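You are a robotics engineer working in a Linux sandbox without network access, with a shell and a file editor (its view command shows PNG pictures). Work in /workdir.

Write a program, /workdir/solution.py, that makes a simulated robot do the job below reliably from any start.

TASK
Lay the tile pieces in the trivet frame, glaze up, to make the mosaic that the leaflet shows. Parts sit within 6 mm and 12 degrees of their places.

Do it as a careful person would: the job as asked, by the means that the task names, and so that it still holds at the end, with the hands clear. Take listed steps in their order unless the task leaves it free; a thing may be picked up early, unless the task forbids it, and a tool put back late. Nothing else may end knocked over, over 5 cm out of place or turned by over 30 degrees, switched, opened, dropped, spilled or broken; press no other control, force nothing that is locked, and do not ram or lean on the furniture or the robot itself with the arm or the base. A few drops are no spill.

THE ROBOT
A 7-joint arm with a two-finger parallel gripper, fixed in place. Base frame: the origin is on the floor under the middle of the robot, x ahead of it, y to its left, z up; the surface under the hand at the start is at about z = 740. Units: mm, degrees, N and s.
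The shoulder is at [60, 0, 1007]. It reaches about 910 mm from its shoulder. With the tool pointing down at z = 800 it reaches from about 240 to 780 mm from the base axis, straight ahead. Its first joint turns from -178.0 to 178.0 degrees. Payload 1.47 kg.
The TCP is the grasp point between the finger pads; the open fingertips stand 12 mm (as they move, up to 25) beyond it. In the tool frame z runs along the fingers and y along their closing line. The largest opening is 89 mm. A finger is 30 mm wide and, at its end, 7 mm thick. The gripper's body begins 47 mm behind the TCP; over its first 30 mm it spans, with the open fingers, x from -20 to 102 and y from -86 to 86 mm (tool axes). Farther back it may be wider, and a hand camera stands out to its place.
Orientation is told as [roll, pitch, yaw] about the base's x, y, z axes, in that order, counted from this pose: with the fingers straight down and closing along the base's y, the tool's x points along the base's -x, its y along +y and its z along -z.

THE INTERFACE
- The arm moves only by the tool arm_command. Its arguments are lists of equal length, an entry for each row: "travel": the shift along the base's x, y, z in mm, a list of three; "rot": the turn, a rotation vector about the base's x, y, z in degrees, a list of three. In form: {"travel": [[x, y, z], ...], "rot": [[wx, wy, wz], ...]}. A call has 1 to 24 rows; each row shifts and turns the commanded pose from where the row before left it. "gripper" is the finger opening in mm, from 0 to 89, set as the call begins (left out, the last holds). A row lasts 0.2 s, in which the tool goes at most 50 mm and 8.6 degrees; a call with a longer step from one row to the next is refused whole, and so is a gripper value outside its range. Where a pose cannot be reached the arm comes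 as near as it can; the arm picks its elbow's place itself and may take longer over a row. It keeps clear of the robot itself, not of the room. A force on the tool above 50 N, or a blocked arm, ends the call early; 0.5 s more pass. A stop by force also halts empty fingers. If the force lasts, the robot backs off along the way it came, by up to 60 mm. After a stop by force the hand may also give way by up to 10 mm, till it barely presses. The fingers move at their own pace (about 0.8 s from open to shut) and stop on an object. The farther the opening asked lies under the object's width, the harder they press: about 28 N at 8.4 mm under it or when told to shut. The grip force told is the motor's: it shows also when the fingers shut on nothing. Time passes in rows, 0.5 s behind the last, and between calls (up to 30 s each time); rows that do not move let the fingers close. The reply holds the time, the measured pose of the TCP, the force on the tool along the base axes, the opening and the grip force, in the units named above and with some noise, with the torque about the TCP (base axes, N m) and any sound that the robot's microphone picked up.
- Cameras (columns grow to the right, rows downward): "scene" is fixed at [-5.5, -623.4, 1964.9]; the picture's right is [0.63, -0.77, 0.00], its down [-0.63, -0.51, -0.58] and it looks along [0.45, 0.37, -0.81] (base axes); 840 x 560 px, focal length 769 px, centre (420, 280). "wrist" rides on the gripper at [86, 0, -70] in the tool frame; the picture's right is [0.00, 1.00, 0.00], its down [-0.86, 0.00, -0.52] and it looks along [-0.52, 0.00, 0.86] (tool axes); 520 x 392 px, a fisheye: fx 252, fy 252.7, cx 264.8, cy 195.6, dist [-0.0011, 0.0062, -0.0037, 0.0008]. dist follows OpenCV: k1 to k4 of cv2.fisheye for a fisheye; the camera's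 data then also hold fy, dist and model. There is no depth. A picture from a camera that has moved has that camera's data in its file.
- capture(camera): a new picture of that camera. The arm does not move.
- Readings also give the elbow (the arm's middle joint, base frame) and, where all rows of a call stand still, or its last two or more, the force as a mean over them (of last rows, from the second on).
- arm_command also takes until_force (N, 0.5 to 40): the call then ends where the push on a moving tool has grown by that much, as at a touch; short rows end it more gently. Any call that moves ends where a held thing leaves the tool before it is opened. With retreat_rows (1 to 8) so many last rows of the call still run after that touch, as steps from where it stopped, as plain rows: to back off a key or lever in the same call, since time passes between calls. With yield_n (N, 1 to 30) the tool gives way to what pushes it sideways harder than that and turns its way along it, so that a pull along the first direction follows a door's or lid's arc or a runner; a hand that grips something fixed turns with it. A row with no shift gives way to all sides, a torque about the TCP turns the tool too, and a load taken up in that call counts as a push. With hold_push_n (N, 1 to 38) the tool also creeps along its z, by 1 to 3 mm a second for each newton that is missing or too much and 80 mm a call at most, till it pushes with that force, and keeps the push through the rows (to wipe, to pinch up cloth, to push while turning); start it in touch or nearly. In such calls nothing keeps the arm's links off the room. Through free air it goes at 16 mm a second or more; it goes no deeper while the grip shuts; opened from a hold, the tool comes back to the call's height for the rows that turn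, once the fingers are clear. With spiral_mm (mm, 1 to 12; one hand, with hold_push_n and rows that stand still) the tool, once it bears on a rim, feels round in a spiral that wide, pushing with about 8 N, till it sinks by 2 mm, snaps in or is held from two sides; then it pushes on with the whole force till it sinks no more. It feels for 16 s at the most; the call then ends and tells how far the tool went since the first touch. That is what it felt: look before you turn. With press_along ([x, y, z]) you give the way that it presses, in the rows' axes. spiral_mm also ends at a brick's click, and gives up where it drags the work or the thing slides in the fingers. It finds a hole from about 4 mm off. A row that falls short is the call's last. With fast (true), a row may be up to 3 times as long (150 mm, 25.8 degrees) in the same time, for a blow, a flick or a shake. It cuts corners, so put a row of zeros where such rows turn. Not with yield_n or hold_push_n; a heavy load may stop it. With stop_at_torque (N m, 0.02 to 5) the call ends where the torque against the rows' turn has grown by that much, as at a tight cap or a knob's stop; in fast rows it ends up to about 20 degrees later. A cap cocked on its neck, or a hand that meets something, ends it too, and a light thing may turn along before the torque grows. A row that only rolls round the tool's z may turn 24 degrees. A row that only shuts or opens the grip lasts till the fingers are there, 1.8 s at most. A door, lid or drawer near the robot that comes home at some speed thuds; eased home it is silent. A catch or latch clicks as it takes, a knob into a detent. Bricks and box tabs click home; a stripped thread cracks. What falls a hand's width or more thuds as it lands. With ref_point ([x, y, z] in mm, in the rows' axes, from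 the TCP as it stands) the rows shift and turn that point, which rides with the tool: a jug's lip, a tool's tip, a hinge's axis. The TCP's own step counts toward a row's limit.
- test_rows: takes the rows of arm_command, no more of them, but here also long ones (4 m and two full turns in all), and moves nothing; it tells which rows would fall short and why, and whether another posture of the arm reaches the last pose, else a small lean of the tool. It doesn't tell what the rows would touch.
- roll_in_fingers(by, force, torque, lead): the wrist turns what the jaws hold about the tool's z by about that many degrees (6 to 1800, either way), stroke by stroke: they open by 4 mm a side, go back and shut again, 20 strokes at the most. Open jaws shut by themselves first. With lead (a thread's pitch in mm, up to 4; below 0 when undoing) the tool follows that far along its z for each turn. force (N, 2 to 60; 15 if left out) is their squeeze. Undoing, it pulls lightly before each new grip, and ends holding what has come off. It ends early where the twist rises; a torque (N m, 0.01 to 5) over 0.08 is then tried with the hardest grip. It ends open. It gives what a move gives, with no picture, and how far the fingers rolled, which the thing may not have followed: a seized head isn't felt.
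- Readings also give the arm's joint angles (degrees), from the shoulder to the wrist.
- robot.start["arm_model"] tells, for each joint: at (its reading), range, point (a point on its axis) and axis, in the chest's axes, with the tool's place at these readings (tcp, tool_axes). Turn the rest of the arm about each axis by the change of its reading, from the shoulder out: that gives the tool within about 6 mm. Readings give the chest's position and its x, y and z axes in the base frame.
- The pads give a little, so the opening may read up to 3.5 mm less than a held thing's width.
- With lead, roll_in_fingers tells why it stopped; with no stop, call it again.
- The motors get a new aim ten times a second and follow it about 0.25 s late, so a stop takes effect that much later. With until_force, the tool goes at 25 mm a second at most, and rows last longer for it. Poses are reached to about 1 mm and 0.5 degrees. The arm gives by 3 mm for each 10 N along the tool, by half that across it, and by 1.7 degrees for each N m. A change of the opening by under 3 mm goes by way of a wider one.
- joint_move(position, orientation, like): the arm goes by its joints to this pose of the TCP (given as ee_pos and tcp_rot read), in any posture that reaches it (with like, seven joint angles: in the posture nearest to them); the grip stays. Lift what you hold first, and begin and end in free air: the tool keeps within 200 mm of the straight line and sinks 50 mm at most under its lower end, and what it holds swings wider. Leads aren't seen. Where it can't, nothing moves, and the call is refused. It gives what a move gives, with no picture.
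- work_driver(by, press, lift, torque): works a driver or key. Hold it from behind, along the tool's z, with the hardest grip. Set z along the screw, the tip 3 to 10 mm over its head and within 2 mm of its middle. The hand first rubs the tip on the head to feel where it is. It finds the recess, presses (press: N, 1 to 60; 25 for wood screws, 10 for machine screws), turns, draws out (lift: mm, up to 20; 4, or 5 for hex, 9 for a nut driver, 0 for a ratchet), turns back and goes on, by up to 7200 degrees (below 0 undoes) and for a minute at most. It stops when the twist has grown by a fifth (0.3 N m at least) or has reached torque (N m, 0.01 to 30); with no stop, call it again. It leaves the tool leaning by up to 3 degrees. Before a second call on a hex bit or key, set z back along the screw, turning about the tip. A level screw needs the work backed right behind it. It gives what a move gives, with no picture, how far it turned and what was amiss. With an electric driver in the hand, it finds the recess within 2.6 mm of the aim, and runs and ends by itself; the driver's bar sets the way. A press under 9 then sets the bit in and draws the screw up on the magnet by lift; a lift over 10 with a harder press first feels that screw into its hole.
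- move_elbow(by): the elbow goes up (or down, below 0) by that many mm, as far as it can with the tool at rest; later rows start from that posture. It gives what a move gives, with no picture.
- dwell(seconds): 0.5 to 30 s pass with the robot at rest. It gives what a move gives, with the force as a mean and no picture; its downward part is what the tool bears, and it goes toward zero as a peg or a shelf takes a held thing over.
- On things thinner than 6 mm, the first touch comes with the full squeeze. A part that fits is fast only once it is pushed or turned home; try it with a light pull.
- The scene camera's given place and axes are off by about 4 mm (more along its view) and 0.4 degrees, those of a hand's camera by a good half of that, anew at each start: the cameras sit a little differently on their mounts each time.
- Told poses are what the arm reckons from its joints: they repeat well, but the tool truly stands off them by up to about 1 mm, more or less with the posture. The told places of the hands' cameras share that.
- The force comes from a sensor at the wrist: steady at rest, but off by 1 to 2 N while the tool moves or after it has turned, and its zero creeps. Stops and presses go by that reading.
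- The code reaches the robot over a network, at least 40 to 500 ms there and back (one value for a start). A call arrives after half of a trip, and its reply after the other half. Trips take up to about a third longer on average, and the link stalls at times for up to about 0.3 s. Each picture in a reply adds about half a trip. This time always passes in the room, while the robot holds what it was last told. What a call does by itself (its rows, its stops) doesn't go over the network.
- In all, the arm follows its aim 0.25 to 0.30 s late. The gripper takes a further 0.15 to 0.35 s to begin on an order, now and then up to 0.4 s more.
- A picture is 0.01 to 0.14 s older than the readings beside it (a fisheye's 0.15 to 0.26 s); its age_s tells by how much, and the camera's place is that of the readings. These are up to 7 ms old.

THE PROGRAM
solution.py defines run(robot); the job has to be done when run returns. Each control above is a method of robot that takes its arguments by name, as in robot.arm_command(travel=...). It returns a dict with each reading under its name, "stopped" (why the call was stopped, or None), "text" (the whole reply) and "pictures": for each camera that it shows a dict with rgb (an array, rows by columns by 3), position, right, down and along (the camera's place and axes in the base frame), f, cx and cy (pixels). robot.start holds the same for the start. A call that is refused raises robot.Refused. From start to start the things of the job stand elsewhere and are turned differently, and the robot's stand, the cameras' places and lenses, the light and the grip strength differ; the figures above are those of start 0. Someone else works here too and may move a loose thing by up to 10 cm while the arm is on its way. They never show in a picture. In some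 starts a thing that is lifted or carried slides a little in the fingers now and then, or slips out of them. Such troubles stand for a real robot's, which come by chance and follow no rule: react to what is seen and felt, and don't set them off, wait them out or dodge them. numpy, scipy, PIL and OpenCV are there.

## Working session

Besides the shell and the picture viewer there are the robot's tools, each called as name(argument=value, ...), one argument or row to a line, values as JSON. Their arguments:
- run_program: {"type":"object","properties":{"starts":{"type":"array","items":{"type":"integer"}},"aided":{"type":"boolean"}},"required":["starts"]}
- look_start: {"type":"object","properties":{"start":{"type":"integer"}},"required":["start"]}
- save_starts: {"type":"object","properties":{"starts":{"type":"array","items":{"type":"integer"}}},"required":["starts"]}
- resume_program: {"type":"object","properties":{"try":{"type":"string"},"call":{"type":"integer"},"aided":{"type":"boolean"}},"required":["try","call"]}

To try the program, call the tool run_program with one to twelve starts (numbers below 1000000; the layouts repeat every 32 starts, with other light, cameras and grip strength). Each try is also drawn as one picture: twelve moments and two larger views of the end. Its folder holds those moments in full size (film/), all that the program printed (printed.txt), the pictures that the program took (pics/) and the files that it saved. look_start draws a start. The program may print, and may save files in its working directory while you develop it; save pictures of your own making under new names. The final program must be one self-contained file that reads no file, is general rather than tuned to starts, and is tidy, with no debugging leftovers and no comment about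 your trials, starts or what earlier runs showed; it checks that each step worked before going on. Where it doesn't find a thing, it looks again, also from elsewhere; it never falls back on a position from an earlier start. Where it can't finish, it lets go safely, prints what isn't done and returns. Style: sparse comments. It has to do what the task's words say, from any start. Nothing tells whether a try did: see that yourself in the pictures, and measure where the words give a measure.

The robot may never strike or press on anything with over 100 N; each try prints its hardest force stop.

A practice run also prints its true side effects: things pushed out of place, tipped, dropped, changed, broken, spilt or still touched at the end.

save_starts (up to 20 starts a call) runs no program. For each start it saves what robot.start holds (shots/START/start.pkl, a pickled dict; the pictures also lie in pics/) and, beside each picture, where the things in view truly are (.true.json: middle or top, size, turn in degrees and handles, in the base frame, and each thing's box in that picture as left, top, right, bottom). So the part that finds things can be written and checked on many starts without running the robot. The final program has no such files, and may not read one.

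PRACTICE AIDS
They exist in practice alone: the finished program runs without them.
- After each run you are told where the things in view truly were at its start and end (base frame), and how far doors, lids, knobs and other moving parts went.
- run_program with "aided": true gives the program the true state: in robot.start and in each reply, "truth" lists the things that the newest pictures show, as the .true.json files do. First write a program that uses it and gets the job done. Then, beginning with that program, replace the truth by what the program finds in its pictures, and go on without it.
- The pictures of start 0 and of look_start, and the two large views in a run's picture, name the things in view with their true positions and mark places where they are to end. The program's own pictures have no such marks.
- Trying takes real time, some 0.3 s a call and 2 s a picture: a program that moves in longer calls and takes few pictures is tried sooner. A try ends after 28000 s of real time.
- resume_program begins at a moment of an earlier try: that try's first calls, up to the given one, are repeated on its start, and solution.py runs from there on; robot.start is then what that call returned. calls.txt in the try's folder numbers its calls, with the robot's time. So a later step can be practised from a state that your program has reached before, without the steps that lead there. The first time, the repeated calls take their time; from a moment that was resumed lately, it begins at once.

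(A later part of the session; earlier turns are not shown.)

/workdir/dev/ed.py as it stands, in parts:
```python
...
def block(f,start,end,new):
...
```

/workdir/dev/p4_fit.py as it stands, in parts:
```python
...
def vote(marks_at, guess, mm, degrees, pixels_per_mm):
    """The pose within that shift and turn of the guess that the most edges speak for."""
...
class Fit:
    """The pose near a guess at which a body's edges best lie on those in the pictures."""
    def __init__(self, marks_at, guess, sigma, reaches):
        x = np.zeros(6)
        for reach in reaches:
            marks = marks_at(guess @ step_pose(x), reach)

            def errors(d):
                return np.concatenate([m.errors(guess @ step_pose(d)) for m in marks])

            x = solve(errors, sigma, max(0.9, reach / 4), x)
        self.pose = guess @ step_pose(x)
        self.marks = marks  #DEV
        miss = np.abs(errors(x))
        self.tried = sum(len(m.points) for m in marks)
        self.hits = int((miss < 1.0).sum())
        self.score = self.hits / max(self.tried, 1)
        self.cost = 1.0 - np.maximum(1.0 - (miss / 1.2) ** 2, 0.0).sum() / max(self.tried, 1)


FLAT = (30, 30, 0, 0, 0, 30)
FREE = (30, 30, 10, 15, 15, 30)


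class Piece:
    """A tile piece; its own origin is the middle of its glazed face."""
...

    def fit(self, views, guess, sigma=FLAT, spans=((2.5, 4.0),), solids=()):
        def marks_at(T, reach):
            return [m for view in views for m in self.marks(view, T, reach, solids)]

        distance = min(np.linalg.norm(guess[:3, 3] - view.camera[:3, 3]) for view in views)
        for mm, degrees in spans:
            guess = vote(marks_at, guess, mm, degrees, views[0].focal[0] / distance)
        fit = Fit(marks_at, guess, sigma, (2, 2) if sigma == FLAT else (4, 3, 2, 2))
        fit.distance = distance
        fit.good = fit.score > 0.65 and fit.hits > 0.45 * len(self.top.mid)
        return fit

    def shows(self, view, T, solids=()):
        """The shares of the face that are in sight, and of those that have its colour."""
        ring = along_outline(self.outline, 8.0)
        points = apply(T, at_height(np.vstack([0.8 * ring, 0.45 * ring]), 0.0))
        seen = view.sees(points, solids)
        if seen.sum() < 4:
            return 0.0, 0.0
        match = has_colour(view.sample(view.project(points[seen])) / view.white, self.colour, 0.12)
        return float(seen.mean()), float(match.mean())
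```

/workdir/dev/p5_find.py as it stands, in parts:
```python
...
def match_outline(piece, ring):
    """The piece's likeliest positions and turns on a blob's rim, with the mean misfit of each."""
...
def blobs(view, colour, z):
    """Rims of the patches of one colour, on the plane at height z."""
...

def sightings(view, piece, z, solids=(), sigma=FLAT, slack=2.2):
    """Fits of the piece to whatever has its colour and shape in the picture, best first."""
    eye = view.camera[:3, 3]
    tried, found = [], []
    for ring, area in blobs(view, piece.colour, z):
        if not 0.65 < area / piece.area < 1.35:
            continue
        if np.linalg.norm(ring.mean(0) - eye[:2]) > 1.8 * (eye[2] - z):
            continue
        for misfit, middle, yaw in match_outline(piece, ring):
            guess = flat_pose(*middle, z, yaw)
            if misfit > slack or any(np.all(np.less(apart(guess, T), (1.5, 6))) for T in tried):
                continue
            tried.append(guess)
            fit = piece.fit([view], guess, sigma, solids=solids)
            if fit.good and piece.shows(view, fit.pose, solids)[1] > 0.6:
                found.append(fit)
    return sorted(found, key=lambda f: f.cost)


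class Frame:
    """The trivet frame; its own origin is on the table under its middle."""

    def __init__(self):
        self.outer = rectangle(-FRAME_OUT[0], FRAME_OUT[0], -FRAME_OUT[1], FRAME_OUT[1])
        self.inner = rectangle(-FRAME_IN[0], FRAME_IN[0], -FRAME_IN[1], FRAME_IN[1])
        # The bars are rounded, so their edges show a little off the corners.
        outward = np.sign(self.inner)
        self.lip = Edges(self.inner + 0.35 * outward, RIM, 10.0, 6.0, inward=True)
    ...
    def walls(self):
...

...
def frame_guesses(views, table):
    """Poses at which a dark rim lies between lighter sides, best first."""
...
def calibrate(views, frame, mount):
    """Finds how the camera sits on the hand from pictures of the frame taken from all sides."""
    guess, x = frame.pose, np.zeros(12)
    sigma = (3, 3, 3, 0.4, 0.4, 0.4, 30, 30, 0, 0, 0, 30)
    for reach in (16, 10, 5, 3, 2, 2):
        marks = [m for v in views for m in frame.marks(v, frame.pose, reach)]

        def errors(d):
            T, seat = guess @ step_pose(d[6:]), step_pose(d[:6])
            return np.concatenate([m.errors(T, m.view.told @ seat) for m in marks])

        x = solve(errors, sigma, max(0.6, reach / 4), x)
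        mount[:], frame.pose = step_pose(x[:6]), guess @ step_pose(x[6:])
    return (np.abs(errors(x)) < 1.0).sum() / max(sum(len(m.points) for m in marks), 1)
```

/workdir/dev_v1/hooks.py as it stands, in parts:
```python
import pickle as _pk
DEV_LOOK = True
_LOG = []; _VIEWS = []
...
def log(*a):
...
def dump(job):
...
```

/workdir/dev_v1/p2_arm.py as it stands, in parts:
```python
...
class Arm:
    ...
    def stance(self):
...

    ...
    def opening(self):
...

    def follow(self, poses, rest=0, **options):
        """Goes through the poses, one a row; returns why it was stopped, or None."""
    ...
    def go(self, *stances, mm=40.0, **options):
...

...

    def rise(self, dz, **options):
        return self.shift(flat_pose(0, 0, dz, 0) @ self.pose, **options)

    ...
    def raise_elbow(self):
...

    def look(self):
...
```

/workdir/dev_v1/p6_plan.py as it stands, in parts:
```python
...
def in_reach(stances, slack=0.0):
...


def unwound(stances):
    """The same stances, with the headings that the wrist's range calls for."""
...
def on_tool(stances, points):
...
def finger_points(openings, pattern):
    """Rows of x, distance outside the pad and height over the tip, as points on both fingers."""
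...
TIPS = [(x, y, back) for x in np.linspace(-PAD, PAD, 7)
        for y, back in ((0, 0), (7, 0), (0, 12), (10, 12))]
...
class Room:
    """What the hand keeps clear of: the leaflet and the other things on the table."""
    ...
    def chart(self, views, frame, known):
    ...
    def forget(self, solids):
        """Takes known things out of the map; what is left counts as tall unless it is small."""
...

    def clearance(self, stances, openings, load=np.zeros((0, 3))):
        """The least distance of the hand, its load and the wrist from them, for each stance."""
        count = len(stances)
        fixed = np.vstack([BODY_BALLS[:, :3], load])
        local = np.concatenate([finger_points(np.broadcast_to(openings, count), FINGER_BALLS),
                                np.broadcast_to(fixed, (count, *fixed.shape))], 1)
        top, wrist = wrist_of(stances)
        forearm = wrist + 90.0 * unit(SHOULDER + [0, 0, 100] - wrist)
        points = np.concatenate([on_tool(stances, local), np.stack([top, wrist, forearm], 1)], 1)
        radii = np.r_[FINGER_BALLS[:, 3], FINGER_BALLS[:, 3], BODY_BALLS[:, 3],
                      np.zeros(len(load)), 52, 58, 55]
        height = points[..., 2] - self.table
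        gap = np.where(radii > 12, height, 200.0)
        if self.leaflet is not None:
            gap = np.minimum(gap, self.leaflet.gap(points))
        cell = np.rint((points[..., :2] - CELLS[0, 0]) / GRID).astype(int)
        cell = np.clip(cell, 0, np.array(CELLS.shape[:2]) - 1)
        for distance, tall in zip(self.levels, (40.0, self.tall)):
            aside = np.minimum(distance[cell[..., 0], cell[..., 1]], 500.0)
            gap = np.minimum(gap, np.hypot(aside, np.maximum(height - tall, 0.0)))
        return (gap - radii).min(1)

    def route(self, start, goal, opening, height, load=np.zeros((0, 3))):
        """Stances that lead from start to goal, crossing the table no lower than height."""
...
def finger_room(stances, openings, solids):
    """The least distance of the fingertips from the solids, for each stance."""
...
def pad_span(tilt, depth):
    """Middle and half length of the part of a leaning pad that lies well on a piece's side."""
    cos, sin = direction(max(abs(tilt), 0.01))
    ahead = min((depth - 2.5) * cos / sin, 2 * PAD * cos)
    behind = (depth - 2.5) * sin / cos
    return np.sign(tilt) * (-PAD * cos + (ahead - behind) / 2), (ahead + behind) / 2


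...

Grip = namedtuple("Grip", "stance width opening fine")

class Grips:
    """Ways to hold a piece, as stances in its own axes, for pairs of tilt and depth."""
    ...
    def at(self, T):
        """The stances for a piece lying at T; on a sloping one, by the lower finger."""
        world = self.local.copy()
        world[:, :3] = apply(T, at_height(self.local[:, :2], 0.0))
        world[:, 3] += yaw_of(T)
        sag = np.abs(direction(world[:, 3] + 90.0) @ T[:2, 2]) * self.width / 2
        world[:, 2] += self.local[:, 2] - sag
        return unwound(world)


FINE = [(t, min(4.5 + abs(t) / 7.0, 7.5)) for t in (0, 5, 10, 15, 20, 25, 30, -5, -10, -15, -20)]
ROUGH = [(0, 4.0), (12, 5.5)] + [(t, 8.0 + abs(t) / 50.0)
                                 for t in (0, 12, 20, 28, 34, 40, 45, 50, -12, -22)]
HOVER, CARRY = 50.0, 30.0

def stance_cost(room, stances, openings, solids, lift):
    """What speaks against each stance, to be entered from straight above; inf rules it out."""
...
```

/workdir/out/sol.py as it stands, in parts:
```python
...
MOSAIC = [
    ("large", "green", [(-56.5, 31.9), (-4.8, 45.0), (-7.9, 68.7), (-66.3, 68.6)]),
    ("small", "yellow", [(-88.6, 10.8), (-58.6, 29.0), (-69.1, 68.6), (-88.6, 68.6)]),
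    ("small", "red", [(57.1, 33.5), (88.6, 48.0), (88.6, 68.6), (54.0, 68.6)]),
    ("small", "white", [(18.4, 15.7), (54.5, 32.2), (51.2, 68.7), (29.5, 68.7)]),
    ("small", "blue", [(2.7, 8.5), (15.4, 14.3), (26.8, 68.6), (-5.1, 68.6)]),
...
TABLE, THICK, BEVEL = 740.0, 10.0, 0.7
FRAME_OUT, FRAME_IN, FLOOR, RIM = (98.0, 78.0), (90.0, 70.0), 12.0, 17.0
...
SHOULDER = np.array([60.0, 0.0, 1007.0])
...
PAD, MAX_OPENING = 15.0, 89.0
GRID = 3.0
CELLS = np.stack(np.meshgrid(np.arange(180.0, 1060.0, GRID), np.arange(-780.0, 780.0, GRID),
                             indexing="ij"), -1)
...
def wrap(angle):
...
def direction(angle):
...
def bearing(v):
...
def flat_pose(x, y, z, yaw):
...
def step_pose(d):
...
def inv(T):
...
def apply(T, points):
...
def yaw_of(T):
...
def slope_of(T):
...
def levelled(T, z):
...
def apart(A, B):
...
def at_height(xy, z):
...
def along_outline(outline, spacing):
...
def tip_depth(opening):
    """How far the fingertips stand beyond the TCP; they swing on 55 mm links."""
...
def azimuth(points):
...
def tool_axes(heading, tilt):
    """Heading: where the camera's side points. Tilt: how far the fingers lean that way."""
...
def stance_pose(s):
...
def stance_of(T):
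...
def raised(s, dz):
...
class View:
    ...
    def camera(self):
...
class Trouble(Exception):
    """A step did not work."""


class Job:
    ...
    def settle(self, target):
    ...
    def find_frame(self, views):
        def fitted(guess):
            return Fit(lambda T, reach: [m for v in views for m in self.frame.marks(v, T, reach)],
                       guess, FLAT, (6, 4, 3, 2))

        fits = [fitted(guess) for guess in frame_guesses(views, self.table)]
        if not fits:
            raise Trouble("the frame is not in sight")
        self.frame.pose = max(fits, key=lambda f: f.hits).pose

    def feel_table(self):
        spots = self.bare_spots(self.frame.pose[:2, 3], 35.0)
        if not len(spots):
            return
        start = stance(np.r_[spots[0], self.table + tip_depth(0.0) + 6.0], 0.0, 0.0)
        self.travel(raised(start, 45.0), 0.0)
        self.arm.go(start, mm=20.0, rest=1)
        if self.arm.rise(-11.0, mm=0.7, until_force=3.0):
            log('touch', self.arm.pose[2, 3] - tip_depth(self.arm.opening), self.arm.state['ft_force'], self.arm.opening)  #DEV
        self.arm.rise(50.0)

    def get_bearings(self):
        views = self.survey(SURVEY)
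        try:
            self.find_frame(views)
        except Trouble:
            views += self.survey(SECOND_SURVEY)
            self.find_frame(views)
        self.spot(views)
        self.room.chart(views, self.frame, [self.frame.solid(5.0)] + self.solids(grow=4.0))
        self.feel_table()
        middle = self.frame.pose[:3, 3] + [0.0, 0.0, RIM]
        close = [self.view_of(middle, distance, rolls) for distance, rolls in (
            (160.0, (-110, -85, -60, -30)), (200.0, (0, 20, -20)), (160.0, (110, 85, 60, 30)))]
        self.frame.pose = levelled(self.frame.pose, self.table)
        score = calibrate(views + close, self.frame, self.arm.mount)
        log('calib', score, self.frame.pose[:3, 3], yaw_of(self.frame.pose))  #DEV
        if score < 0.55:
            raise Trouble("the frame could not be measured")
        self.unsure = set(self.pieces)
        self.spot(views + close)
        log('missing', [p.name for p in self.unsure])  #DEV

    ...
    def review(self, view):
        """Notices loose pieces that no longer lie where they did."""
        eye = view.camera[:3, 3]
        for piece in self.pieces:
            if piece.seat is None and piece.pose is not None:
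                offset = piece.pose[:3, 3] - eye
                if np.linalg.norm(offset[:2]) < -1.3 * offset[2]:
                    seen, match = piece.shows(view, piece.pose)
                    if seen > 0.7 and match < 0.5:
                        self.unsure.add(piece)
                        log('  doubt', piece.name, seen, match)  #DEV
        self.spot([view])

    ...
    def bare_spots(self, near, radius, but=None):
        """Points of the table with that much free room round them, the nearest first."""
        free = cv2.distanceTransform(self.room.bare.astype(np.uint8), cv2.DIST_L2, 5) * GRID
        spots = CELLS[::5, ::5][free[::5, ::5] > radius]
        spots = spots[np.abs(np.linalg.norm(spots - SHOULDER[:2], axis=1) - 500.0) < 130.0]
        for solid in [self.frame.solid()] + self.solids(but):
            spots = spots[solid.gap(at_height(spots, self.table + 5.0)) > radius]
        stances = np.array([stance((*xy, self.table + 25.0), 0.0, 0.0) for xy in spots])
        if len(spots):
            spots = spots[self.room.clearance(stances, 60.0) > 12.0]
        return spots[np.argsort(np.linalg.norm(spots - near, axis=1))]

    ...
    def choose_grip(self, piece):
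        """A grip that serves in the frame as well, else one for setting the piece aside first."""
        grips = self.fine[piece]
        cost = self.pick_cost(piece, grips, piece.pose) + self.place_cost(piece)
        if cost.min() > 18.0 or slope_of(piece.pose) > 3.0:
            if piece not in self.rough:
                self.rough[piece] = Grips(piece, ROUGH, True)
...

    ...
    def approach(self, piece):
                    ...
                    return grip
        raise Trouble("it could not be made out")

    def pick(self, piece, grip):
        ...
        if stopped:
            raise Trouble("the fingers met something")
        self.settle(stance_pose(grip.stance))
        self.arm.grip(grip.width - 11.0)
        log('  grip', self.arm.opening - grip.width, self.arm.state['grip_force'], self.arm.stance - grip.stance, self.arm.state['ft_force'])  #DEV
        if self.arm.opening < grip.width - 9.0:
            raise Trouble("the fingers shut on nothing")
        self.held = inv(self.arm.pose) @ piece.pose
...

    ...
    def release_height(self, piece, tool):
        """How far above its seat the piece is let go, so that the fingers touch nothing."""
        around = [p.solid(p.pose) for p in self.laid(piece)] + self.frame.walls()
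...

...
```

```bash
cd /workdir; python - <<'E'
import sys; sys.path.insert(0,'dev'); from ed import *
block('p5_find.py','def sightings(','class Frame:','''def likely_poses(view, piece, z, slack):
    """Poses at which a patch of the piece's colour has about its shape, with their misfits."""
    eye = view.camera[:3, 3]
    found = []
    for ring, area in blobs(view, piece.colour, z):
        if abs(area / piece.area - 1.0) > 0.16 * slack:
            continue
        if np.linalg.norm(ring.mean(0) - eye[:2]) > 1.8 * (eye[2] - z):
            continue
        for misfit, middle, yaw in match_outline(piece, ring):
            pose = flat_pose(*middle, z, yaw)
            if misfit < slack and all(mismatch(piece, pose, T) > 3.0 for _, T in found):
                found.append((misfit, pose))
    return found


def sightings(view, piece, z):
    """Fits of the piece to whatever has its colour and shape and lies flat at that height."""
    fits = [piece.fit([view], pose) for _, pose in likely_poses(view, piece, z, 2.2)]
    return [f for f in fits if f.good and f.score > 0.72 and piece.shows(view, f.pose)[1] > 0.6]


def triangulate(piece, views, guess, eye, table):
    """The best fit in two pictures along the line of sight from eye, flat or sloping."""
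    def along_sight(z):
        xyz = eye + (guess[:3, 3] - eye) * (eye[2] - z) / (eye[2] - guess[2, 3])
        return flat_pose(*xyz, yaw_of(guess))

    def best_of(starts):
        return max((piece.fit(views, T, FREE, WIDE) for T in starts), key=lambda fit: fit.merit)

    best = best_of(along_sight(table + height) for height in range(10, 35, 4))
    if best.score < 0.85:
        leans = [step_pose(np.r_[0, 0, 0, slope * direction(angle), 0])
                 for slope in (11, 22) for angle in range(0, 360, 60)]
        best = best_of([best.pose] + [along_sight(best.pose[2, 3]) @ lean for lean in leans])
    return best


''')
sub('p4_fit.py','FREE = (30, 30, 10, 15, 15, 30)\n','FREE = (30, 30, 10, 15, 15, 30)\nNEAR, WIDE = ((2.5, 4.0),), ((8.0, 14.0), (2.5, 4.0))\n')
sub('p4_fit.py','spans=((2.5, 4.0),), solids','spans=NEAR, solids')
sub('p4_fit.py','''        self.cost = 1.0 - np.maximum(1.0 - (miss / 1.2) ** 2, 0.0).sum() / max(self.tried, 1)''',
'''        self.merit = np.maximum(1.0 - (miss / 1.2) ** 2, 0.0).sum() / (self.tried + 3)''')
sub('p4_fit.py','''        return float(seen.mean()), float(match.mean())
''','''        return float(seen.mean()), float(match.mean())


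def mismatch(piece, A, B):
    """How far, seen from above, the piece's corners lie apart at the two poses, at most."""
    corners = at_height(piece.outline, 0.0)
    return float(np.linalg.norm((apply(A, corners) - apply(B, corners))[:, :2], axis=1).max())
''')
sub('p6_plan.py','''    ahead = min((depth - 2.5) * cos / sin, 2 * PAD * cos)
    behind = (depth - 2.5) * sin / cos''','''    ahead = min((depth - 3.2) * cos / sin, 2 * PAD * cos)
    behind = (depth - 3.2) * sin / cos''')
sub('p6_plan.py','FINE = [(t, min(4.5 + abs(t) / 7.0, 7.5))','FINE = [(t, min(4.5 + abs(t) / 4.5, 7.8))')
sub('p6_plan.py','ROUGH = [(0, 4.0), (12, 5.5)]','ROUGH = [(0, 3.8), (12, 6.0)]')
sub('p6_plan.py','Grip = namedtuple("Grip", "stance width opening fine")','Grip = namedtuple("Grip", "stance width opening fine grips index")')
sub('p6_plan.py','''        return unwound(world)
''','''        return unwound(world)

    def blame(self, index):
        """Marks down a grip that failed, and those like it."""
        turn = np.abs(wrap(self.local[:, 3] - self.local[index, 3]))
        self.flaw = self.flaw + 5.0 * (turn < 15.0) + 3.0 * (np.arange(len(turn)) == index)
''')
E
cat > dev/p7_job.py <<'E'
# ---------------------------------------------------------------- the job

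SURVEY = [(490, 400, 6), (650, 300, 28), (680, 0, 28), (650, -330, 28), (490, -420, 6),
          (470, -130, 6), (470, 130, 6)]
SECOND_SURVEY = [(400, 280, 0), (570, 220, 14), (700, 150, 32), (700, -170, 32), (600, -470, 28),
                 (570, -230, 14), (400, -300, 0), (400, 0, 0)]
NO_LOAD = np.zeros((0, 3))


class Trouble(Exception):
    """A step did not work."""


class Scene:
    """Where the frame and the pieces are, and the moves that it takes to see them."""

    def __init__(self, robot):
        self.arm, self.frame, self.room = Arm(robot), Frame(), Room(TABLE)
        self.pieces = [Piece(*entry) for entry in MOSAIC]
        self.unsure = set(self.pieces)

    @property
    def table(self):
        return self.room.table

    def laid(self, but=None):
        return [p for p in self.pieces if p.seat is not None and p is not but]

    def solids(self, but=None, grow=0.0):
        return [p.solid(p.pose, grow) for p in self.pieces if p.pose is not None and p is not but]

    def travel(self, goal, opening=None, load=NO_LOAD, rest=2):
        here = self.arm.stance
        options = {} if opening is None else {"gripper": float(opening)}
        height = here[2] if len(load) else self.table + 70.0
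        way = self.room.route(here, goal, max(self.arm.opening, opening or 0.0), height, load)
        if way is None:
            raise Trouble("there is no clear way")
        stopped = self.arm.go(*way, mm=28.0 if len(load) else 40.0, rest=rest, **options)
        if stopped:
            raise Trouble(stopped)
        if rest and np.abs(self.arm.stance - goal).max() > 6.0:
            raise Trouble("the arm fell short")

    def view_of(self, point, distance, rolls=(0, 40, -40, 80, -80), aside=0.0):
        """A picture of the point from that far, with the first of the wrist's rolls that is free."""
        aim = np.array([86.0 - 0.33 * distance, 0.0, 0.945 * distance - 70.0])
        options = sorted((tilt + 0.3 * pull + 25 * k, roll, tilt, pull)
                         for k, roll in enumerate(rolls) for tilt in range(0, 50, 8)
                         for pull in (0, 30, 60, 90))
        outward = flat_pose(*point, azimuth(point))
        stances = np.array([stance(apply(outward, np.array([-pull, aside, 0.0])), roll, tilt)
                            for _, roll, tilt, pull in options])
        stances[:, :3] -= tool_axes(stances[:, 3], stances[:, 4]) @ aim
        stances[:, 2] = np.maximum(stances[:, 2], self.table + 70.0)
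        ok = in_reach(stances) & (self.room.clearance(stances, MAX_OPENING) > 14.0)
        if not ok.any():
            raise Trouble("there is no place to look from")
        self.travel(stances[ok.argmax()], MAX_OPENING)
        return self.arm.look()

    def two_views(self, point, distance):
        sides = (1, -1) if azimuth(self.arm.stance) > self.arm.stance[3] else (-1, 1)
        return [self.view_of(point, distance, (40 * side, 20 * side, 0), -25.0 * side)
                for side in sides]

    def survey(self, spots):
        self.arm.raise_elbow()
        views = []
        for x, y, tilt in spots if self.arm.stance[1] > 0 else spots[-3::-1] + spots[:-3:-1]:
            goal = stance((x, y, self.table + 220.0), 0.0, tilt)
            way = self.room.route(self.arm.stance, goal, MAX_OPENING, goal[2])
            if way and not self.arm.go(*way, rest=2, gripper=MAX_OPENING):
                views.append(self.arm.look())
        return views

    def bare_spots(self, near, radius, but=None):
        """Points of the table with that much free room round them, the nearest first."""
        free = cv2.distanceTransform(self.room.bare.astype(np.uint8), cv2.DIST_L2, 5) * GRID
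        spots = CELLS[::5, ::5][free[::5, ::5] > radius]
        spots = spots[np.abs(np.linalg.norm(spots - SHOULDER[:2], axis=1) - 500.0) < 130.0]
        for solid in [self.frame.solid()] + self.solids(but):
            spots = spots[solid.gap(at_height(spots, self.table + 5.0)) > radius]
        if len(spots):
            stances = np.array([stance((*xy, self.table + 25.0), 0.0, 0.0) for xy in spots])
            spots = spots[self.room.clearance(stances, 60.0) > 12.0]
        return spots[np.argsort(np.linalg.norm(spots - near, axis=1))]

    def feel_table(self):
        for xy in self.bare_spots(self.frame.pose[:2, 3], 35.0)[:16:8]:
            start = stance((*xy, self.table + tip_depth(0.0) + 7.0), 0.0, 0.0)
            self.travel(raised(start, 45.0), 0.0, rest=0)
            touched = (not self.arm.go(start, mm=5.0, until_force=7.0)
                       and self.arm.rise(-13.0, mm=0.8, until_force=3.0))
            height = self.arm.pose[2, 3] - tip_depth(self.arm.opening)
            log('touch', height, self.arm.state['ft_force'])  #DEV
            self.arm.rise(50.0)
            if touched and abs(height - self.table) < 4.0:
                self.room.table = height
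                return

    def frame_marks(self, view, T, reach, hidden=(), but=None):
        """Marks of the frame and the pieces in it, as those of one body at T."""
        laid = self.laid(but)
        marks = self.frame.marks(view, T, reach, [p.solid(T @ p.seat) for p in laid] + [*hidden])
        for piece in laid:
            marks.append(piece.marks(view, T @ piece.seat, reach, hidden)[0])
            marks[-1].points = apply(piece.seat, marks[-1].points)
        return marks

    def move_frame(self, pose):
        self.frame.pose = pose
        for piece in self.laid():
            piece.pose = pose @ piece.seat

    def find_frame(self, views):
        def marks_at(T, reach):
            return [m for view in views for m in self.frame_marks(view, T, reach)]

        guesses = frame_guesses(views, self.table)
        guesses += [T @ flat_pose(0, 0, 0, 180) for T in guesses if self.laid()]
        fits = [Fit(marks_at, vote(marks_at, T, 6.0, 3.0, 1.0), FLAT, (4, 3, 2)) for T in guesses]
        fits = [fit for fit in fits if fit.score > 0.35 and fit.hits > 30]
        if fits:
            self.move_frame(max(fits, key=lambda fit: fit.merit).pose)
        return bool(fits)

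    def track_frame(self, view, hidden=(), but=None):
        def marks_at(T, reach):
            return self.frame_marks(view, T, reach, hidden, but)

        guess = levelled(self.frame.pose, self.table)
        fit = Fit(marks_at, vote(marks_at, guess, 2.5, 0.8, 2.0), (3, 3, 0.5, 0, 0, 1), (3, 2))
        log('  frame', fit.score, fit.tried, (inv(self.frame.pose) @ fit.pose)[:2, 3], fit.pose[2, 3] - self.table, apart(self.frame.pose, fit.pose)[1])  #DEV
        if fit.score > 0.55:
            self.move_frame(fit.pose)
        return fit.score > 0.55

    def refind_frame(self):
        if not (self.find_frame(self.two_views(self.frame.pose[:3, 3], 270.0))
                or self.find_frame(self.survey(SURVEY))):
            raise Trouble("the frame is not in sight")
        self.room.forget([self.frame.solid(5.0)])

    def get_bearings(self):
        self.arm.mount[:] = np.eye(4)
        views = self.survey(SURVEY)
        if not self.find_frame(views):
            views += self.survey(SECOND_SURVEY)
            if not self.find_frame(views):
                raise Trouble("the frame is not in sight")
        self.spot(views)
        self.room.chart(views, self.frame, [self.frame.solid(5.0)] + self.solids(grow=4.0))
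        self.feel_table()
        middle = self.frame.pose[:3, 3] + [0.0, 0.0, RIM]
        close = [self.view_of(middle, distance, rolls) for distance, rolls in (
            (160.0, (-110, -85, -60, -30)), (200.0, (0, 20, -20)), (160.0, (110, 85, 60, 30)))]
        self.frame.pose = levelled(self.frame.pose, self.table)
        score = min(calibrate(views + close, self.frame, self.arm.mount)[len(views):])
        log('calib', score, self.frame.pose[:3, 3], yaw_of(self.frame.pose))  #DEV
        if score < 0.5:
            raise Trouble("the frame could not be measured")
        self.unsure = set(self.pieces)
        self.spot(views + close)
        log('missing', [p.name for p in self.unsure])  #DEV

    def accept(self, piece, pose):
        piece.pose = pose
        self.unsure.discard(piece)
        if self.room.blocks(pose[:2, 3]):
            self.room.forget([piece.solid(levelled(pose, self.table + THICK), 4.0)])

    def is_twin(self, piece, pose):
        return any(p.colour == piece.colour and p is not piece and p not in self.unsure
                   and apart(p.pose, pose)[0] < 20.0 for p in self.pieces)

    def spot(self, views):
        """Looks on the table, in the pictures, for the pieces whose whereabouts are not sure."""
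        colours = {p.colour for p in self.unsure}
        found = [(fit.distance / 1500.0 - fit.merit, piece, fit.pose)
                 for piece in self.pieces if piece.colour in colours and piece.seat is None
                 for view in views for fit in sightings(view, piece, self.table + THICK)]
        for _, piece, pose in sorted(found, key=lambda entry: entry[0]):
            off_frame = self.frame.solid().gap(pose[:3, 3]) > 5.0
            if piece in self.unsure and off_frame and not self.is_twin(piece, pose):
                self.accept(piece, pose)

    def review(self, view, but=None):
        """Notices loose pieces that no longer lie where they did."""
        eye = view.camera[:3, 3]
        for piece in self.pieces:
            if piece.seat is None and piece.pose is not None and piece is not but:
                offset = piece.pose[:3, 3] - eye
                if np.linalg.norm(offset[:2]) < -1.3 * offset[2]:
                    seen, match = piece.shows(view, piece.pose)
                    if seen > 0.7 and match < 0.6 and not piece.fit([view], piece.pose).good:
                        self.unsure.add(piece)
                        log('  doubt', piece.name, seen, match)  #DEV
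        self.spot([view])

    def examine(self, piece, around, distance):
        """Looks from two sides for the piece near that pose, however it lies."""
        views = self.two_views(around[:3, 3], distance)
        guesses = [(2.0, around, views[0])] + [
            (misfit, pose, view) for view in views
            for misfit, pose in likely_poses(view, piece, self.table + 2 * THICK, 3.5)]
        guesses = sorted((g for g in guesses if not self.is_twin(piece, g[1])), key=lambda g: g[0])
        best = None
        for _, pose, view in guesses[:6]:
            fit = triangulate(piece, views, pose, view.camera[:3, 3], self.table)
            coloured = max(piece.shows(v, fit.pose)[1] for v in views) > 0.5
            if fit.good and coloured and (best is None or fit.merit > best.merit):
                best = fit
                if fit.score > 0.88:
                    break
        log('  examine', len(guesses), best and [best.score, *best.pose[:3, 3], slope_of(best.pose)])  #DEV
        if best is None:
            return False
        pose = best.pose
        for z in self.table + np.array([THICK, 2 * THICK, FLOOR + THICK, FLOOR + 2 * THICK]):
            if slope_of(pose) < 3.0 and abs(best.pose[2, 3] - z) < 1.5:
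                pose = piece.fit(views, levelled(best.pose, z)).pose
        self.accept(piece, pose)
        self.track_frame(views[1], [piece.solid(pose, 1.0)])
        return True

    def search(self, piece):
        if piece.pose is not None and self.examine(piece, piece.pose, 200.0):
            return
        for spots in (SURVEY, SECOND_SURVEY):
            views = self.survey(spots)
            self.spot(views)
            if piece not in self.unsure:
                return
            guesses = [guess for view in views
                       for guess in likely_poses(view, piece, self.table + 1.5 * THICK, 3.5)
                       if not self.is_twin(piece, guess[1]) and guess[1][0, 3] < 900.0]
            for _, pose in sorted(guesses, key=lambda guess: guess[0])[:2]:
                if self.examine(piece, pose, 180.0):
                    return
        raise Trouble("it is not in sight")


class Job(Scene):
    def __init__(self, robot):
        super().__init__(robot)
        self.fine = {p: Grips(p, FINE, False) for p in self.pieces}
        self.rough = {}
        self.grip = self.held = self.origin = None

    # ------------------------------------------------------------ choosing

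    def pick_cost(self, piece, grips, pose):
        around = self.solids(piece) + self.frame.walls()
        cost = stance_cost(self.room, grips.at(pose), grips.opening, around, HOVER)
        return cost + grips.flaw + 0.2 * np.abs(grips.local[:, 4])

    def place_cost(self, piece):
        grips = self.fine[piece]
        stances = grips.at(self.frame.pose @ piece.place)
        around = [p.solid(p.pose) for p in self.laid(piece)]
        return (stance_cost(self.room, stances, grips.width + 8.0, [], CARRY)
                + 1.5 * (finger_room(stances, grips.width + 4.0, around) < 1.0))

    def choose_grip(self, piece):
        """A grip that serves in the frame as well, else one for setting the piece aside first."""
        grips, placing = self.fine[piece], self.place_cost(piece)
        cost = self.pick_cost(piece, grips, piece.pose) + placing
        if slope_of(piece.pose) > 3.0:
            cost[:] = np.inf
        if cost.min() > (placing + grips.flaw + 0.2 * np.abs(grips.local[:, 4])).min() + 11.0:
            if piece not in self.rough:
                self.rough[piece] = Grips(piece, ROUGH, True)
            other = self.pick_cost(piece, self.rough[piece], piece.pose)
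            if other.min() + 6.0 < cost.min():
                grips, cost = self.rough[piece], other
        if not np.isfinite(cost.min()):
            raise Trouble("there is no way to grip it")
        stances = grips.at(piece.pose)
        k = (cost + 0.004 * np.abs(stances[:, 3:] - self.arm.stance[3:]) @ [1.0, 5.0]).argmin()
        return Grip(stances[k], grips.width[k], grips.opening[k], grips is self.fine[piece], grips, k)

    def best_seat(self, piece, bumps=()):
        """Its place in the frame, eased away from close neighbours and from seats that failed."""
        steps = np.arange(-2.5, 2.6, 0.25)
        x, y, yaw = (a.ravel() for a in np.meshgrid(steps, steps, np.arange(-2.0, 2.1, 0.5)))
        ring = along_outline(piece.outline, 7.0)
        points = (np.linalg.norm(ring, axis=1)[:, None] * direction(bearing(ring) + yaw[:, None])
                  + np.stack([x, y], 1)[:, None] + piece.place[:2, 3])
        cost = 0.1 * (x ** 2 + y ** 2 + yaw ** 2)
        cost += np.maximum(2.0 + (np.abs(points) - FRAME_IN).max((1, 2)), 0.0) ** 2
        for other in self.pieces:
            if other is not piece and apart(other.place, piece.place)[0] < 85.0:
                there = other.place if other.seat is None else levelled(other.seat, FLOOR + THICK)
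                gap = other.solid(there).gap(at_height(points, FLOOR + THICK / 2)).min(1)
                cost += np.maximum(2.4 - gap, 0.0) ** 2 * (0.4 if other.seat is None else 1.0)
        for seat in bumps:
            dx, dy = seat[:2, 3] - piece.place[:2, 3]
            cost += 20.0 * (np.hypot(x - dx, y - dy) < 1.1)
        k = cost.argmin()
        return piece.place @ flat_pose(x[k], y[k], 0.0, yaw[k])

    def release_height(self, piece, tool):
        """How far above its seat the piece is let go, so that the fingers touch nothing."""
        around = [p.solid(p.pose) for p in self.laid(piece)] + self.frame.walls()
        lifts = np.arange(0.5, 9.1, 0.2)
        stances = np.array([raised(stance_of(tool), dz) for dz in lifts])
        free = np.minimum(*(finger_room(stances, self.arm.opening + more, around)
                            for more in (0.0, 9.0))) > 0.9
        return lifts[free.argmax()] if free.any() else lifts[-1]

    def holding_at(self, piece, x, y, yaw, clear):
        """The stance, leaning as it does now, that holds the piece there, clear of the table."""
        now = self.arm.pose @ self.held
        tool = flat_pose(x, y, 0.0, yaw) @ inv(levelled(now, 0.0)) @ self.arm.pose
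        low = np.vstack([self.load(piece), finger_points([self.arm.opening], TIPS)[0]])
        return raised(stance_of(tool), self.table + clear - apply(tool, low)[:, 2].min())

    def load(self, piece):
        return apply(self.held, at_height(piece.outline, -THICK))

    # ------------------------------------------------------------ handling

    def approach(self, piece):
        """Hovers over the piece and makes sure of it and of the grip to take."""
        for _ in range(4):
            if piece in self.unsure:
                self.search(piece)
            self.grip = hover = self.choose_grip(piece)
            self.travel(raised(hover.stance, HOVER), hover.opening)
            view = self.arm.look()
            fit = piece.fit([view], piece.pose, FLAT, WIDE)
            log('  hover', hover.stance, hover.width, hover.fine, hover.grips.flaw[hover.index], 'fit', fit.score, fit.good, apart(fit.pose, piece.pose))  #DEV
            self.review(view, piece)
            if fit.good:
                piece.pose = fit.pose
                self.grip = self.choose_grip(piece)
                if np.abs(self.grip.stance - hover.stance).max() < 9.0:
                    return
            else:
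                hover.grips.blame(hover.index)
                self.unsure.add(piece)
                self.spot([view])
        raise Trouble("it could not be made out")

    def pick(self, piece):
        arm, grip = self.arm, self.grip
        arm.go(raised(grip.stance, HOVER - 8.0), gripper=float(grip.opening))
        stopped = (arm.go(raised(grip.stance, 11.0), mm=5.0, until_force=7.0)
                   or arm.settle(stance_pose(raised(grip.stance, 11.0)), 0.6)
                   or arm.shift(stance_pose(grip.stance), mm=2.5, until_force=6.0, rest=1))
        if stopped:
            raise Trouble("the fingers met something")
        log('  there', arm.stance - grip.stance)  #DEV
        arm.grip(grip.width - 11.0)
        log('  grip', arm.opening - grip.width, arm.state['grip_force'], arm.stance - grip.stance, arm.state['ft_force'])  #DEV
        if arm.opening < grip.width - 8.0:
            raise Trouble("the fingers shut on nothing")
        self.held, self.origin = inv(arm.pose) @ piece.pose, piece.pose
        stopped = arm.rise(CARRY, mm=10.0, rest=2)
        if stopped:
            raise Trouble(stopped)
        return self.measure_held(piece, arm.look(), WIDE)

    def measure_held(self, piece, view, spans):
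        """Measures how the piece sits in the fingers; tells whether it is still level in them."""
        guess = view.tool @ self.held
        fit = piece.fit([view], guess, STEADY, spans)
        free = piece.fit([view], fit.pose, FREE, ())
        if max(fit.score, free.score) < 0.8:
            starts = [guess @ step_pose(np.r_[0, 0, -drop, lean * direction(
                self.arm.stance[3] + 90.0 - yaw_of(guess)), 0]) for drop, lean in (
                (0, 0), (3, 0), (1, 8), (1, -8), (2, 18), (2, -18))]
            free = max([free] + [piece.fit([view], T, FREE, WIDE) for T in starts],
                       key=lambda f: f.merit)
            fit = max(fit, piece.fit([view], guess, STEADY, WIDE), key=lambda f: f.merit)
        log('  held', fit.score, fit.merit, (inv(view.tool) @ fit.pose)[:3, 3] - self.held[:3, 3], wrap(yaw_of(fit.pose) - yaw_of(guess)), 'free', free.score, free.merit, free.pose[:3, 3] - fit.pose[:3, 3], slope_of(free.pose))  #DEV
        moved = slope_of(free.pose) > 4.5 or abs(free.pose[2, 3] - guess[2, 3]) > 2.0
        if not fit.good or moved and free.merit > fit.merit + 0.1:
            fit = free
        if fit.good:
            self.held = inv(view.tool) @ fit.pose
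        piece.pose = view.tool @ self.held
        return fit.good and slope_of(piece.pose) < 4.5

    def carry(self, piece, x, y, yaw):
        clear = max(apply(self.arm.pose, self.load(piece))[:, 2].min() - self.table, CARRY)
        self.travel(self.holding_at(piece, x, y, yaw, clear), load=self.load(piece), rest=0)

    def let_go(self, widen=9.0):
        self.arm.grip(self.arm.opening + widen)
        self.held = None
        self.arm.rise(25.0, mm=10.0, rest=2)

    def put_down(self, piece, x, y, yaw):
        self.carry(piece, x, y, yaw)
        self.arm.go(self.holding_at(piece, x, y, yaw, 6.0), mm=5.0, until_force=6.0)
        stopped = self.arm.go(self.holding_at(piece, x, y, yaw, 0.5), mm=1.5, until_force=4.0)
        log('  aside', x, y, stopped, self.arm.state['ft_force'])  #DEV
        piece.pose = levelled(self.arm.pose @ self.held, self.table + THICK)
        self.let_go(14.0)

    def set_aside(self, piece):
        """Puts the held piece down on the table where a good grip on it can be had."""
        now, placing = self.arm.pose @ self.held, self.place_cost(piece)
        options = []
        for radius in (70.0, 55.0, 42.0):
            for xy in self.bare_spots(now[:2, 3], radius, piece)[:60:8]:
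                for roll in (0, 30, -30, 60, -60, 100, -100):
                    yaw = yaw_of(now) + azimuth(xy) - roll - self.arm.stance[3]
                    down = self.holding_at(piece, *xy, yaw, 0.5)[None]
                    cost = stance_cost(self.room, down, self.arm.opening + 14.0, [], HOVER)[0]
                    again = self.pick_cost(piece, self.fine[piece],
                                           flat_pose(*xy, self.table + THICK, yaw)) + placing
                    options.append((cost + min(again.min(), 99.0)
                                    + np.linalg.norm(xy - now[:2, 3]) / 60.0, *xy, yaw))
            if options and min(options)[0] < 20.0:
                break
        if not options or not np.isfinite(min(options)[0]):
            raise Trouble("there is no room to set it down")
        self.put_down(piece, *min(options)[1:])

    def insert(self, piece):
        """Lowers the held piece into its place and lets go; False if it is still held."""
        arm, bumps = self.arm, []
        target = self.frame.pose @ self.best_seat(piece)
        self.carry(piece, *target[:2, 3], yaw_of(target))
        while True:
            seat = self.best_seat(piece, bumps[1:])
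            over = self.frame.pose @ flat_pose(0, 0, THICK + 6.0, 0) @ seat @ inv(self.held)
            stopped = arm.shift(over, mm=5.0, until_force=6.0, rest=2)
            if stopped:
                raise Trouble(stopped)
            view = arm.look()
            if not self.measure_held(piece, view, NEAR):
                return False
            if not self.track_frame(view, [piece.solid(piece.pose, 1.0)]):
                self.put_down(piece, *self.origin[:2, 3], yaw_of(self.origin))
                self.refind_frame()
                return True
            tool = self.frame.pose @ seat @ inv(self.held)
            lift = self.release_height(piece, tool)
            stopped = (arm.settle(flat_pose(0, 0, THICK + 2.5, 0) @ tool, 0.3)
                       or arm.shift(flat_pose(0, 0, lift, 0) @ tool, mm=1.2, until_force=3.5))
            log('  down', (inv(piece.place) @ seat)[:2, 3], yaw_of(seat), 'lift', lift, (stopped or '')[:30], arm.pose[:3, 3] - tool[:3, 3], yaw_of(arm.pose @ inv(tool)), arm.state['ft_force'])  #DEV
            if not self.holds():
                raise Trouble("it slipped out")
            if not stopped or arm.pose[2, 3] - tool[2, 3] < max(lift + 1.0, 3.0) or len(bumps) > 3:
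                break
            bumps.append(seat)
        piece.pose = self.frame.pose @ seat
        self.let_go()
        self.inspect(piece, [arm.look()])
        return True

    def holds(self):
        return self.held is not None and self.arm.opening > self.grip.width - 8.0

    def take_seat(self, piece, views):
        """Notes the piece as laid if the two pictures show it flat on the floor, at its place."""
        guess = levelled(piece.pose, self.frame.pose[2, 3] + FLOOR + THICK)
        flat = piece.fit(views, guess)
        if flat.score < 0.85:
            flat = max(flat, piece.fit(views, guess, FLAT, WIDE), key=lambda fit: fit.merit)
        free = piece.fit(views, flat.pose, FREE, ())
        seat = inv(self.frame.pose) @ flat.pose
        log('  seat', piece.name, flat.score, (inv(self.frame.pose) @ guess)[:2, 3] - seat[:2, 3], yaw_of(seat), 'free', free.score, free.pose[2, 3] - flat.pose[2, 3], slope_of(free.pose), 'off', mismatch(piece, seat, piece.place))  #DEV
        level = slope_of(free.pose) < 3.0 and abs(free.pose[2, 3] - flat.pose[2, 3]) < 1.4
        if flat.good and level and mismatch(piece, seat, piece.place) < 4.5:
            piece.seat, piece.pose = seat, flat.pose
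            self.unsure.discard(piece)
        else:
            piece.seat = None
            self.unsure.add(piece)

    def inspect(self, piece, views):
        roll = azimuth(self.arm.stance) - self.arm.stance[3]
        views.append(self.view_of(piece.pose[:3, 3], 150.0, (roll, 0, 40, -40)))
        self.track_frame(views[-1], [piece.solid(piece.pose, 1.0)], piece)
        self.take_seat(piece, views)

    def nudge(self, piece):
        """Presses on the piece with shut fingers and slides it toward its seat."""
        arm, target = self.arm, self.frame.pose @ self.best_seat(piece)
        corners = at_height(piece.outline, 0.0)
        wrong = np.linalg.norm((apply(target, corners) - apply(piece.pose, corners))[:, :2], axis=1)
        point = corners[wrong.argmax()] * (0.45 if apart(target, piece.pose)[1] > 3.0 else 0.0)
        start, goal = apply(piece.pose, point), apply(target, point)
        stances = np.array([stance(start, roll, tilt) for tilt in (8, 16, 24, 32, 40)
                            for roll in range(-135, 136, 15)])
        stances[:, :3] -= tool_axes(stances[:, 3], stances[:, 4]) @ [-PAD, 0.0, tip_depth(0.0)]
        cost = stance_cost(self.room, stances, 0.0, [], HOVER) + 0.2 * stances[:, 4]
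        tips = on_tool(stances, finger_points([0.0], TIPS)[0])
        cost += np.maximum(1.0 - piece.solid(piece.pose).gap(tips).min(1), 1.0)
        if not np.isfinite(cost.min()):
            raise Trouble("it is out of reach")
        touch = stances[cost.argmin()]
        self.travel(raised(touch, 45.0), 0.0, rest=0)
        stopped = (arm.go(raised(touch, 7.0), mm=5.0, until_force=4.0)
                   or arm.go(raised(touch, -5.0), mm=1.0, until_force=3.0))
        if stopped:
            arm.follow([], rest=4, hold_push_n=6.0)
            arm.shift(flat_pose(*(goal - start)[:2], 0, 0) @ arm.pose, mm=0.7, rest=3, hold_push_n=6.0)
        log('  nudge', goal - start, bool(stopped), arm.stance - touch, arm.state['ft_force'])  #DEV
        arm.rise(25.0, mm=10.0)
        piece.pose = target
        arm.rise(5.0, rest=4, gripper=70.0)
        self.inspect(piece, [arm.look()])

    def recover(self, piece):
        """Leaves the hand empty and above the table, the piece put down if it is still held."""
        if self.grip is not None:
            self.grip.grips.blame(self.grip.index)
        if self.holds():
            try:
                self.arm.rise(10.0)
                self.set_aside(piece)
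            except Trouble:
                if self.holds():
                    self.arm.rise(self.table - self.arm.pose[2, 3], mm=3.0, until_force=4.0)
        if self.held is not None:
            piece.pose = levelled(self.arm.pose @ self.held, self.table + THICK)
        if self.arm.pose[2, 3] < self.table + 70.0:
            self.let_go(16.0 * (self.arm.opening < self.grip.width + 3.0 if self.grip else 0.0))
        self.held = None
        if piece.seat is None:
            self.unsure.add(piece)

    def lay(self, piece):
        """Works on the piece until it lies in its place; tells what was amiss if it doesn't."""
        amiss, nudges = "it does not sit right", 0
        for _ in range(9):
            self.grip = None
            try:
                if piece.seat is not None:
                    if nudges > 1 or mismatch(piece, piece.seat, self.best_seat(piece)) < 2.2:
                        return None
                elif piece in self.unsure:
                    self.search(piece)
                log(piece.name)  #DEV
                self.arm.raise_elbow()
                shift, turn = apart(piece.pose, self.frame.pose @ piece.place)
                if shift < 12.0 and turn < 20.0 and (nudges < 3 or nudges % 2 == 0):
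                    nudges += 1
                    self.nudge(piece)
                    continue
                nudges += nudges > 2
                self.approach(piece)
                if not (self.pick(piece) and self.grip.fine and self.insert(piece)):
                    self.set_aside(piece)
            except Trouble as trouble:
                log('  TROUBLE', trouble)  #DEV
                amiss = str(trouble)
                self.recover(piece)
                if amiss == "it is not in sight":
                    break
        return amiss if piece.seat is None else None

    def check(self):
        """Measures all laid pieces anew; those that do not sit right count as loose again."""
        views = self.two_views(self.frame.pose[:3, 3] + [0.0, 0.0, FLOOR + THICK], 180.0)
        if not self.track_frame(views[1]):
            self.refind_frame()
            views = self.two_views(self.frame.pose[:3, 3] + [0.0, 0.0, FLOOR + THICK], 180.0)
        for piece in self.laid():
            self.take_seat(piece, views)
        for piece in self.pieces:
            if piece in self.unsure and piece.pose is not None:
                if self.examine(piece, piece.pose, 150.0):
                    self.inspect(piece, [self.arm.look()])


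def run(robot):
    job = Job(robot)
    job.get_bearings()
    for piece in job.pieces:
        log('RESULT', piece.name, job.lay(piece), job.arm.state['time'])  #DEV
    job.check()
    dump(job)  #DEV
E
python - <<'E'
import sys; sys.path.insert(0,'dev'); from ed import *
sub('p4_fit.py','FREE = (30, 30, 10, 15, 15, 30)\n','STEADY = (30, 30, 0.4, 0.3, 0.3, 30)\nFREE = (30, 30, 10, 15, 15, 30)\n')
sub('p4_fit.py','(2, 2) if sigma == FLAT else (4, 3, 2, 2)','(4, 3, 2, 2) if sigma == FREE else (2, 2)')
sub('p5_find.py','''    return (np.abs(errors(x)) < 1.0).sum() / max(sum(len(m.points) for m in marks), 1)''',
'''    return [Fit(lambda T, reach: frame.marks(v, T, reach), frame.pose, (1, 1, 0, 0, 0, 0.3),
                (3, 2)).score for v in views]''')
sub('p5_find.py','''    """Finds how the camera sits on the hand from pictures of the frame taken from all sides."""''',
'''    """Finds how the camera sits on the hand from pictures of the frame, and how well each fits."""''')
sub('p6_plan.py','''    def clearance(self''','''    def blocks(self, xy):
        return bool(self.others[np.linalg.norm(CELLS - xy, axis=-1) < 25.0].any())

    def clearance(self''')
sub('p2_arm.py','''    def rise(self''','''    def settle(self, target, within):
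        """Comes to the pose from one side again and again, so that the joints' play repeats."""
        along = 2.5 * direction(azimuth(target[:3, 3]) + 90.0)
        for _ in range(4):
            error = inv(target) @ self.pose
            log('    settle', self.pose[:3, 3] - target[:3, 3], Rotation.from_matrix(error[:3, :3]).as_rotvec(degrees=True))  #DEV
            if np.linalg.norm(error[:3, 3]) < within and abs(yaw_of(error)) < within:
                break
            away = [flat_pose(*f * along, 6.0 * f, 0) @ target @ flat_pose(0, 0, 0, 1.5 * f)
                    for f in (1.0, 1.0, 0.6, 0.3, 0.0)]
            stopped = self.follow(away, rest=1)
            if stopped:
                return stopped
        return None

    def rise(self''')
E
sed -i 's/^DEV_LOOK = True$//' dev/hooks.py; ./build.sh
```

```text
1591 solution.py
```

run_program(
  starts=[9],
  aided=true,
)

```text
start 9: the program ran to its end; ended at 936 s after 641 calls; force stops 0; side effects: none; picture: runs/009_start9/film.png
truly, at the start (base frame, mm): trivet frame middle [643.0, 51.0, 749.0], turned -89.0 degrees; small tile piece middle [645.0, -87.0, 745.0], turned 103.0 degrees; small tile piece middle [458.0, -155.0, 745.0], turned -140.0 degrees; small tile piece middle [600.0, -271.0, 745.0], turned -127.0 degrees; small tile piece middle [686.0, 369.0, 745.0], turned -129.0 degrees; small tile piece middle [501.0, -57.0, 745.0], turned -102.0 degrees; small tile piece middle [455.0, 436.0, 745.0], turned 13.0 degrees; small tile piece middle [777.0, 31.0, 745.0], turned -119.0 degrees; large tile piece middle [592.0, 264.0, 745.0], turned -151.0 degrees; large tile piece middle [538.0, -172.0, 745.0], turned 74.0 degrees; large tile piece middle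 [746.0, -220.0, 745.0], turned -39.0 degrees; large tile piece middle [462.0, 247.0, 745.0], turned -50.0 degrees; large tile piece middle [581.0, 361.0, 745.0], turned -92.0 degrees; large tile piece middle [468.0, 83.0, 745.0], turned 152.0 degrees; large tile piece middle [721.0, -122.0, 745.0], turned -87.0 degrees
truly, at the end (base frame, mm): trivet frame middle [643.0, 51.0, 749.0], turned -89.0 degrees; small tile piece middle [697.0, -18.0, 757.0], turned -89.0 degrees; small tile piece middle [687.0, 16.0, 757.0], turned -89.0 degrees; small tile piece middle [681.0, 125.0, 757.0], turned -92.0 degrees; small tile piece middle [681.0, 40.0, 757.0], turned -87.0 degrees; small tile piece middle [593.0, 68.0, 757.0], turned -87.0 degrees; small tile piece middle [608.0, -20.0, 757.0], turned -90.0 degrees; small tile piece middle [639.0, 118.0, 757.0], turned -91.0 degrees; large tile piece middle [628.0, 63.0, 757.0], turned -90.0 degrees; large tile piece middle [694.0, 87.0, 757.0], turned -89.0 degrees; large tile piece middle [596.0, 17.0, 757.0], turned -90.0 degrees; large tile piece middle [636.0, 15.0, 757.0], turned -90.0 degrees; large tile piece middle [600.0, 115.0, 757.0], turned -90.0 degrees; large tile piece middle [663.0, -16.0, 757.0], turned -89.0 degrees; large tile piece middle [658.0, 78.0, 757.0], turned -91.0 degrees; leaflet middle [924.0, 60.0, 873.0], turned -90.0 degrees
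time 936.1 views 185 troubles 3
```

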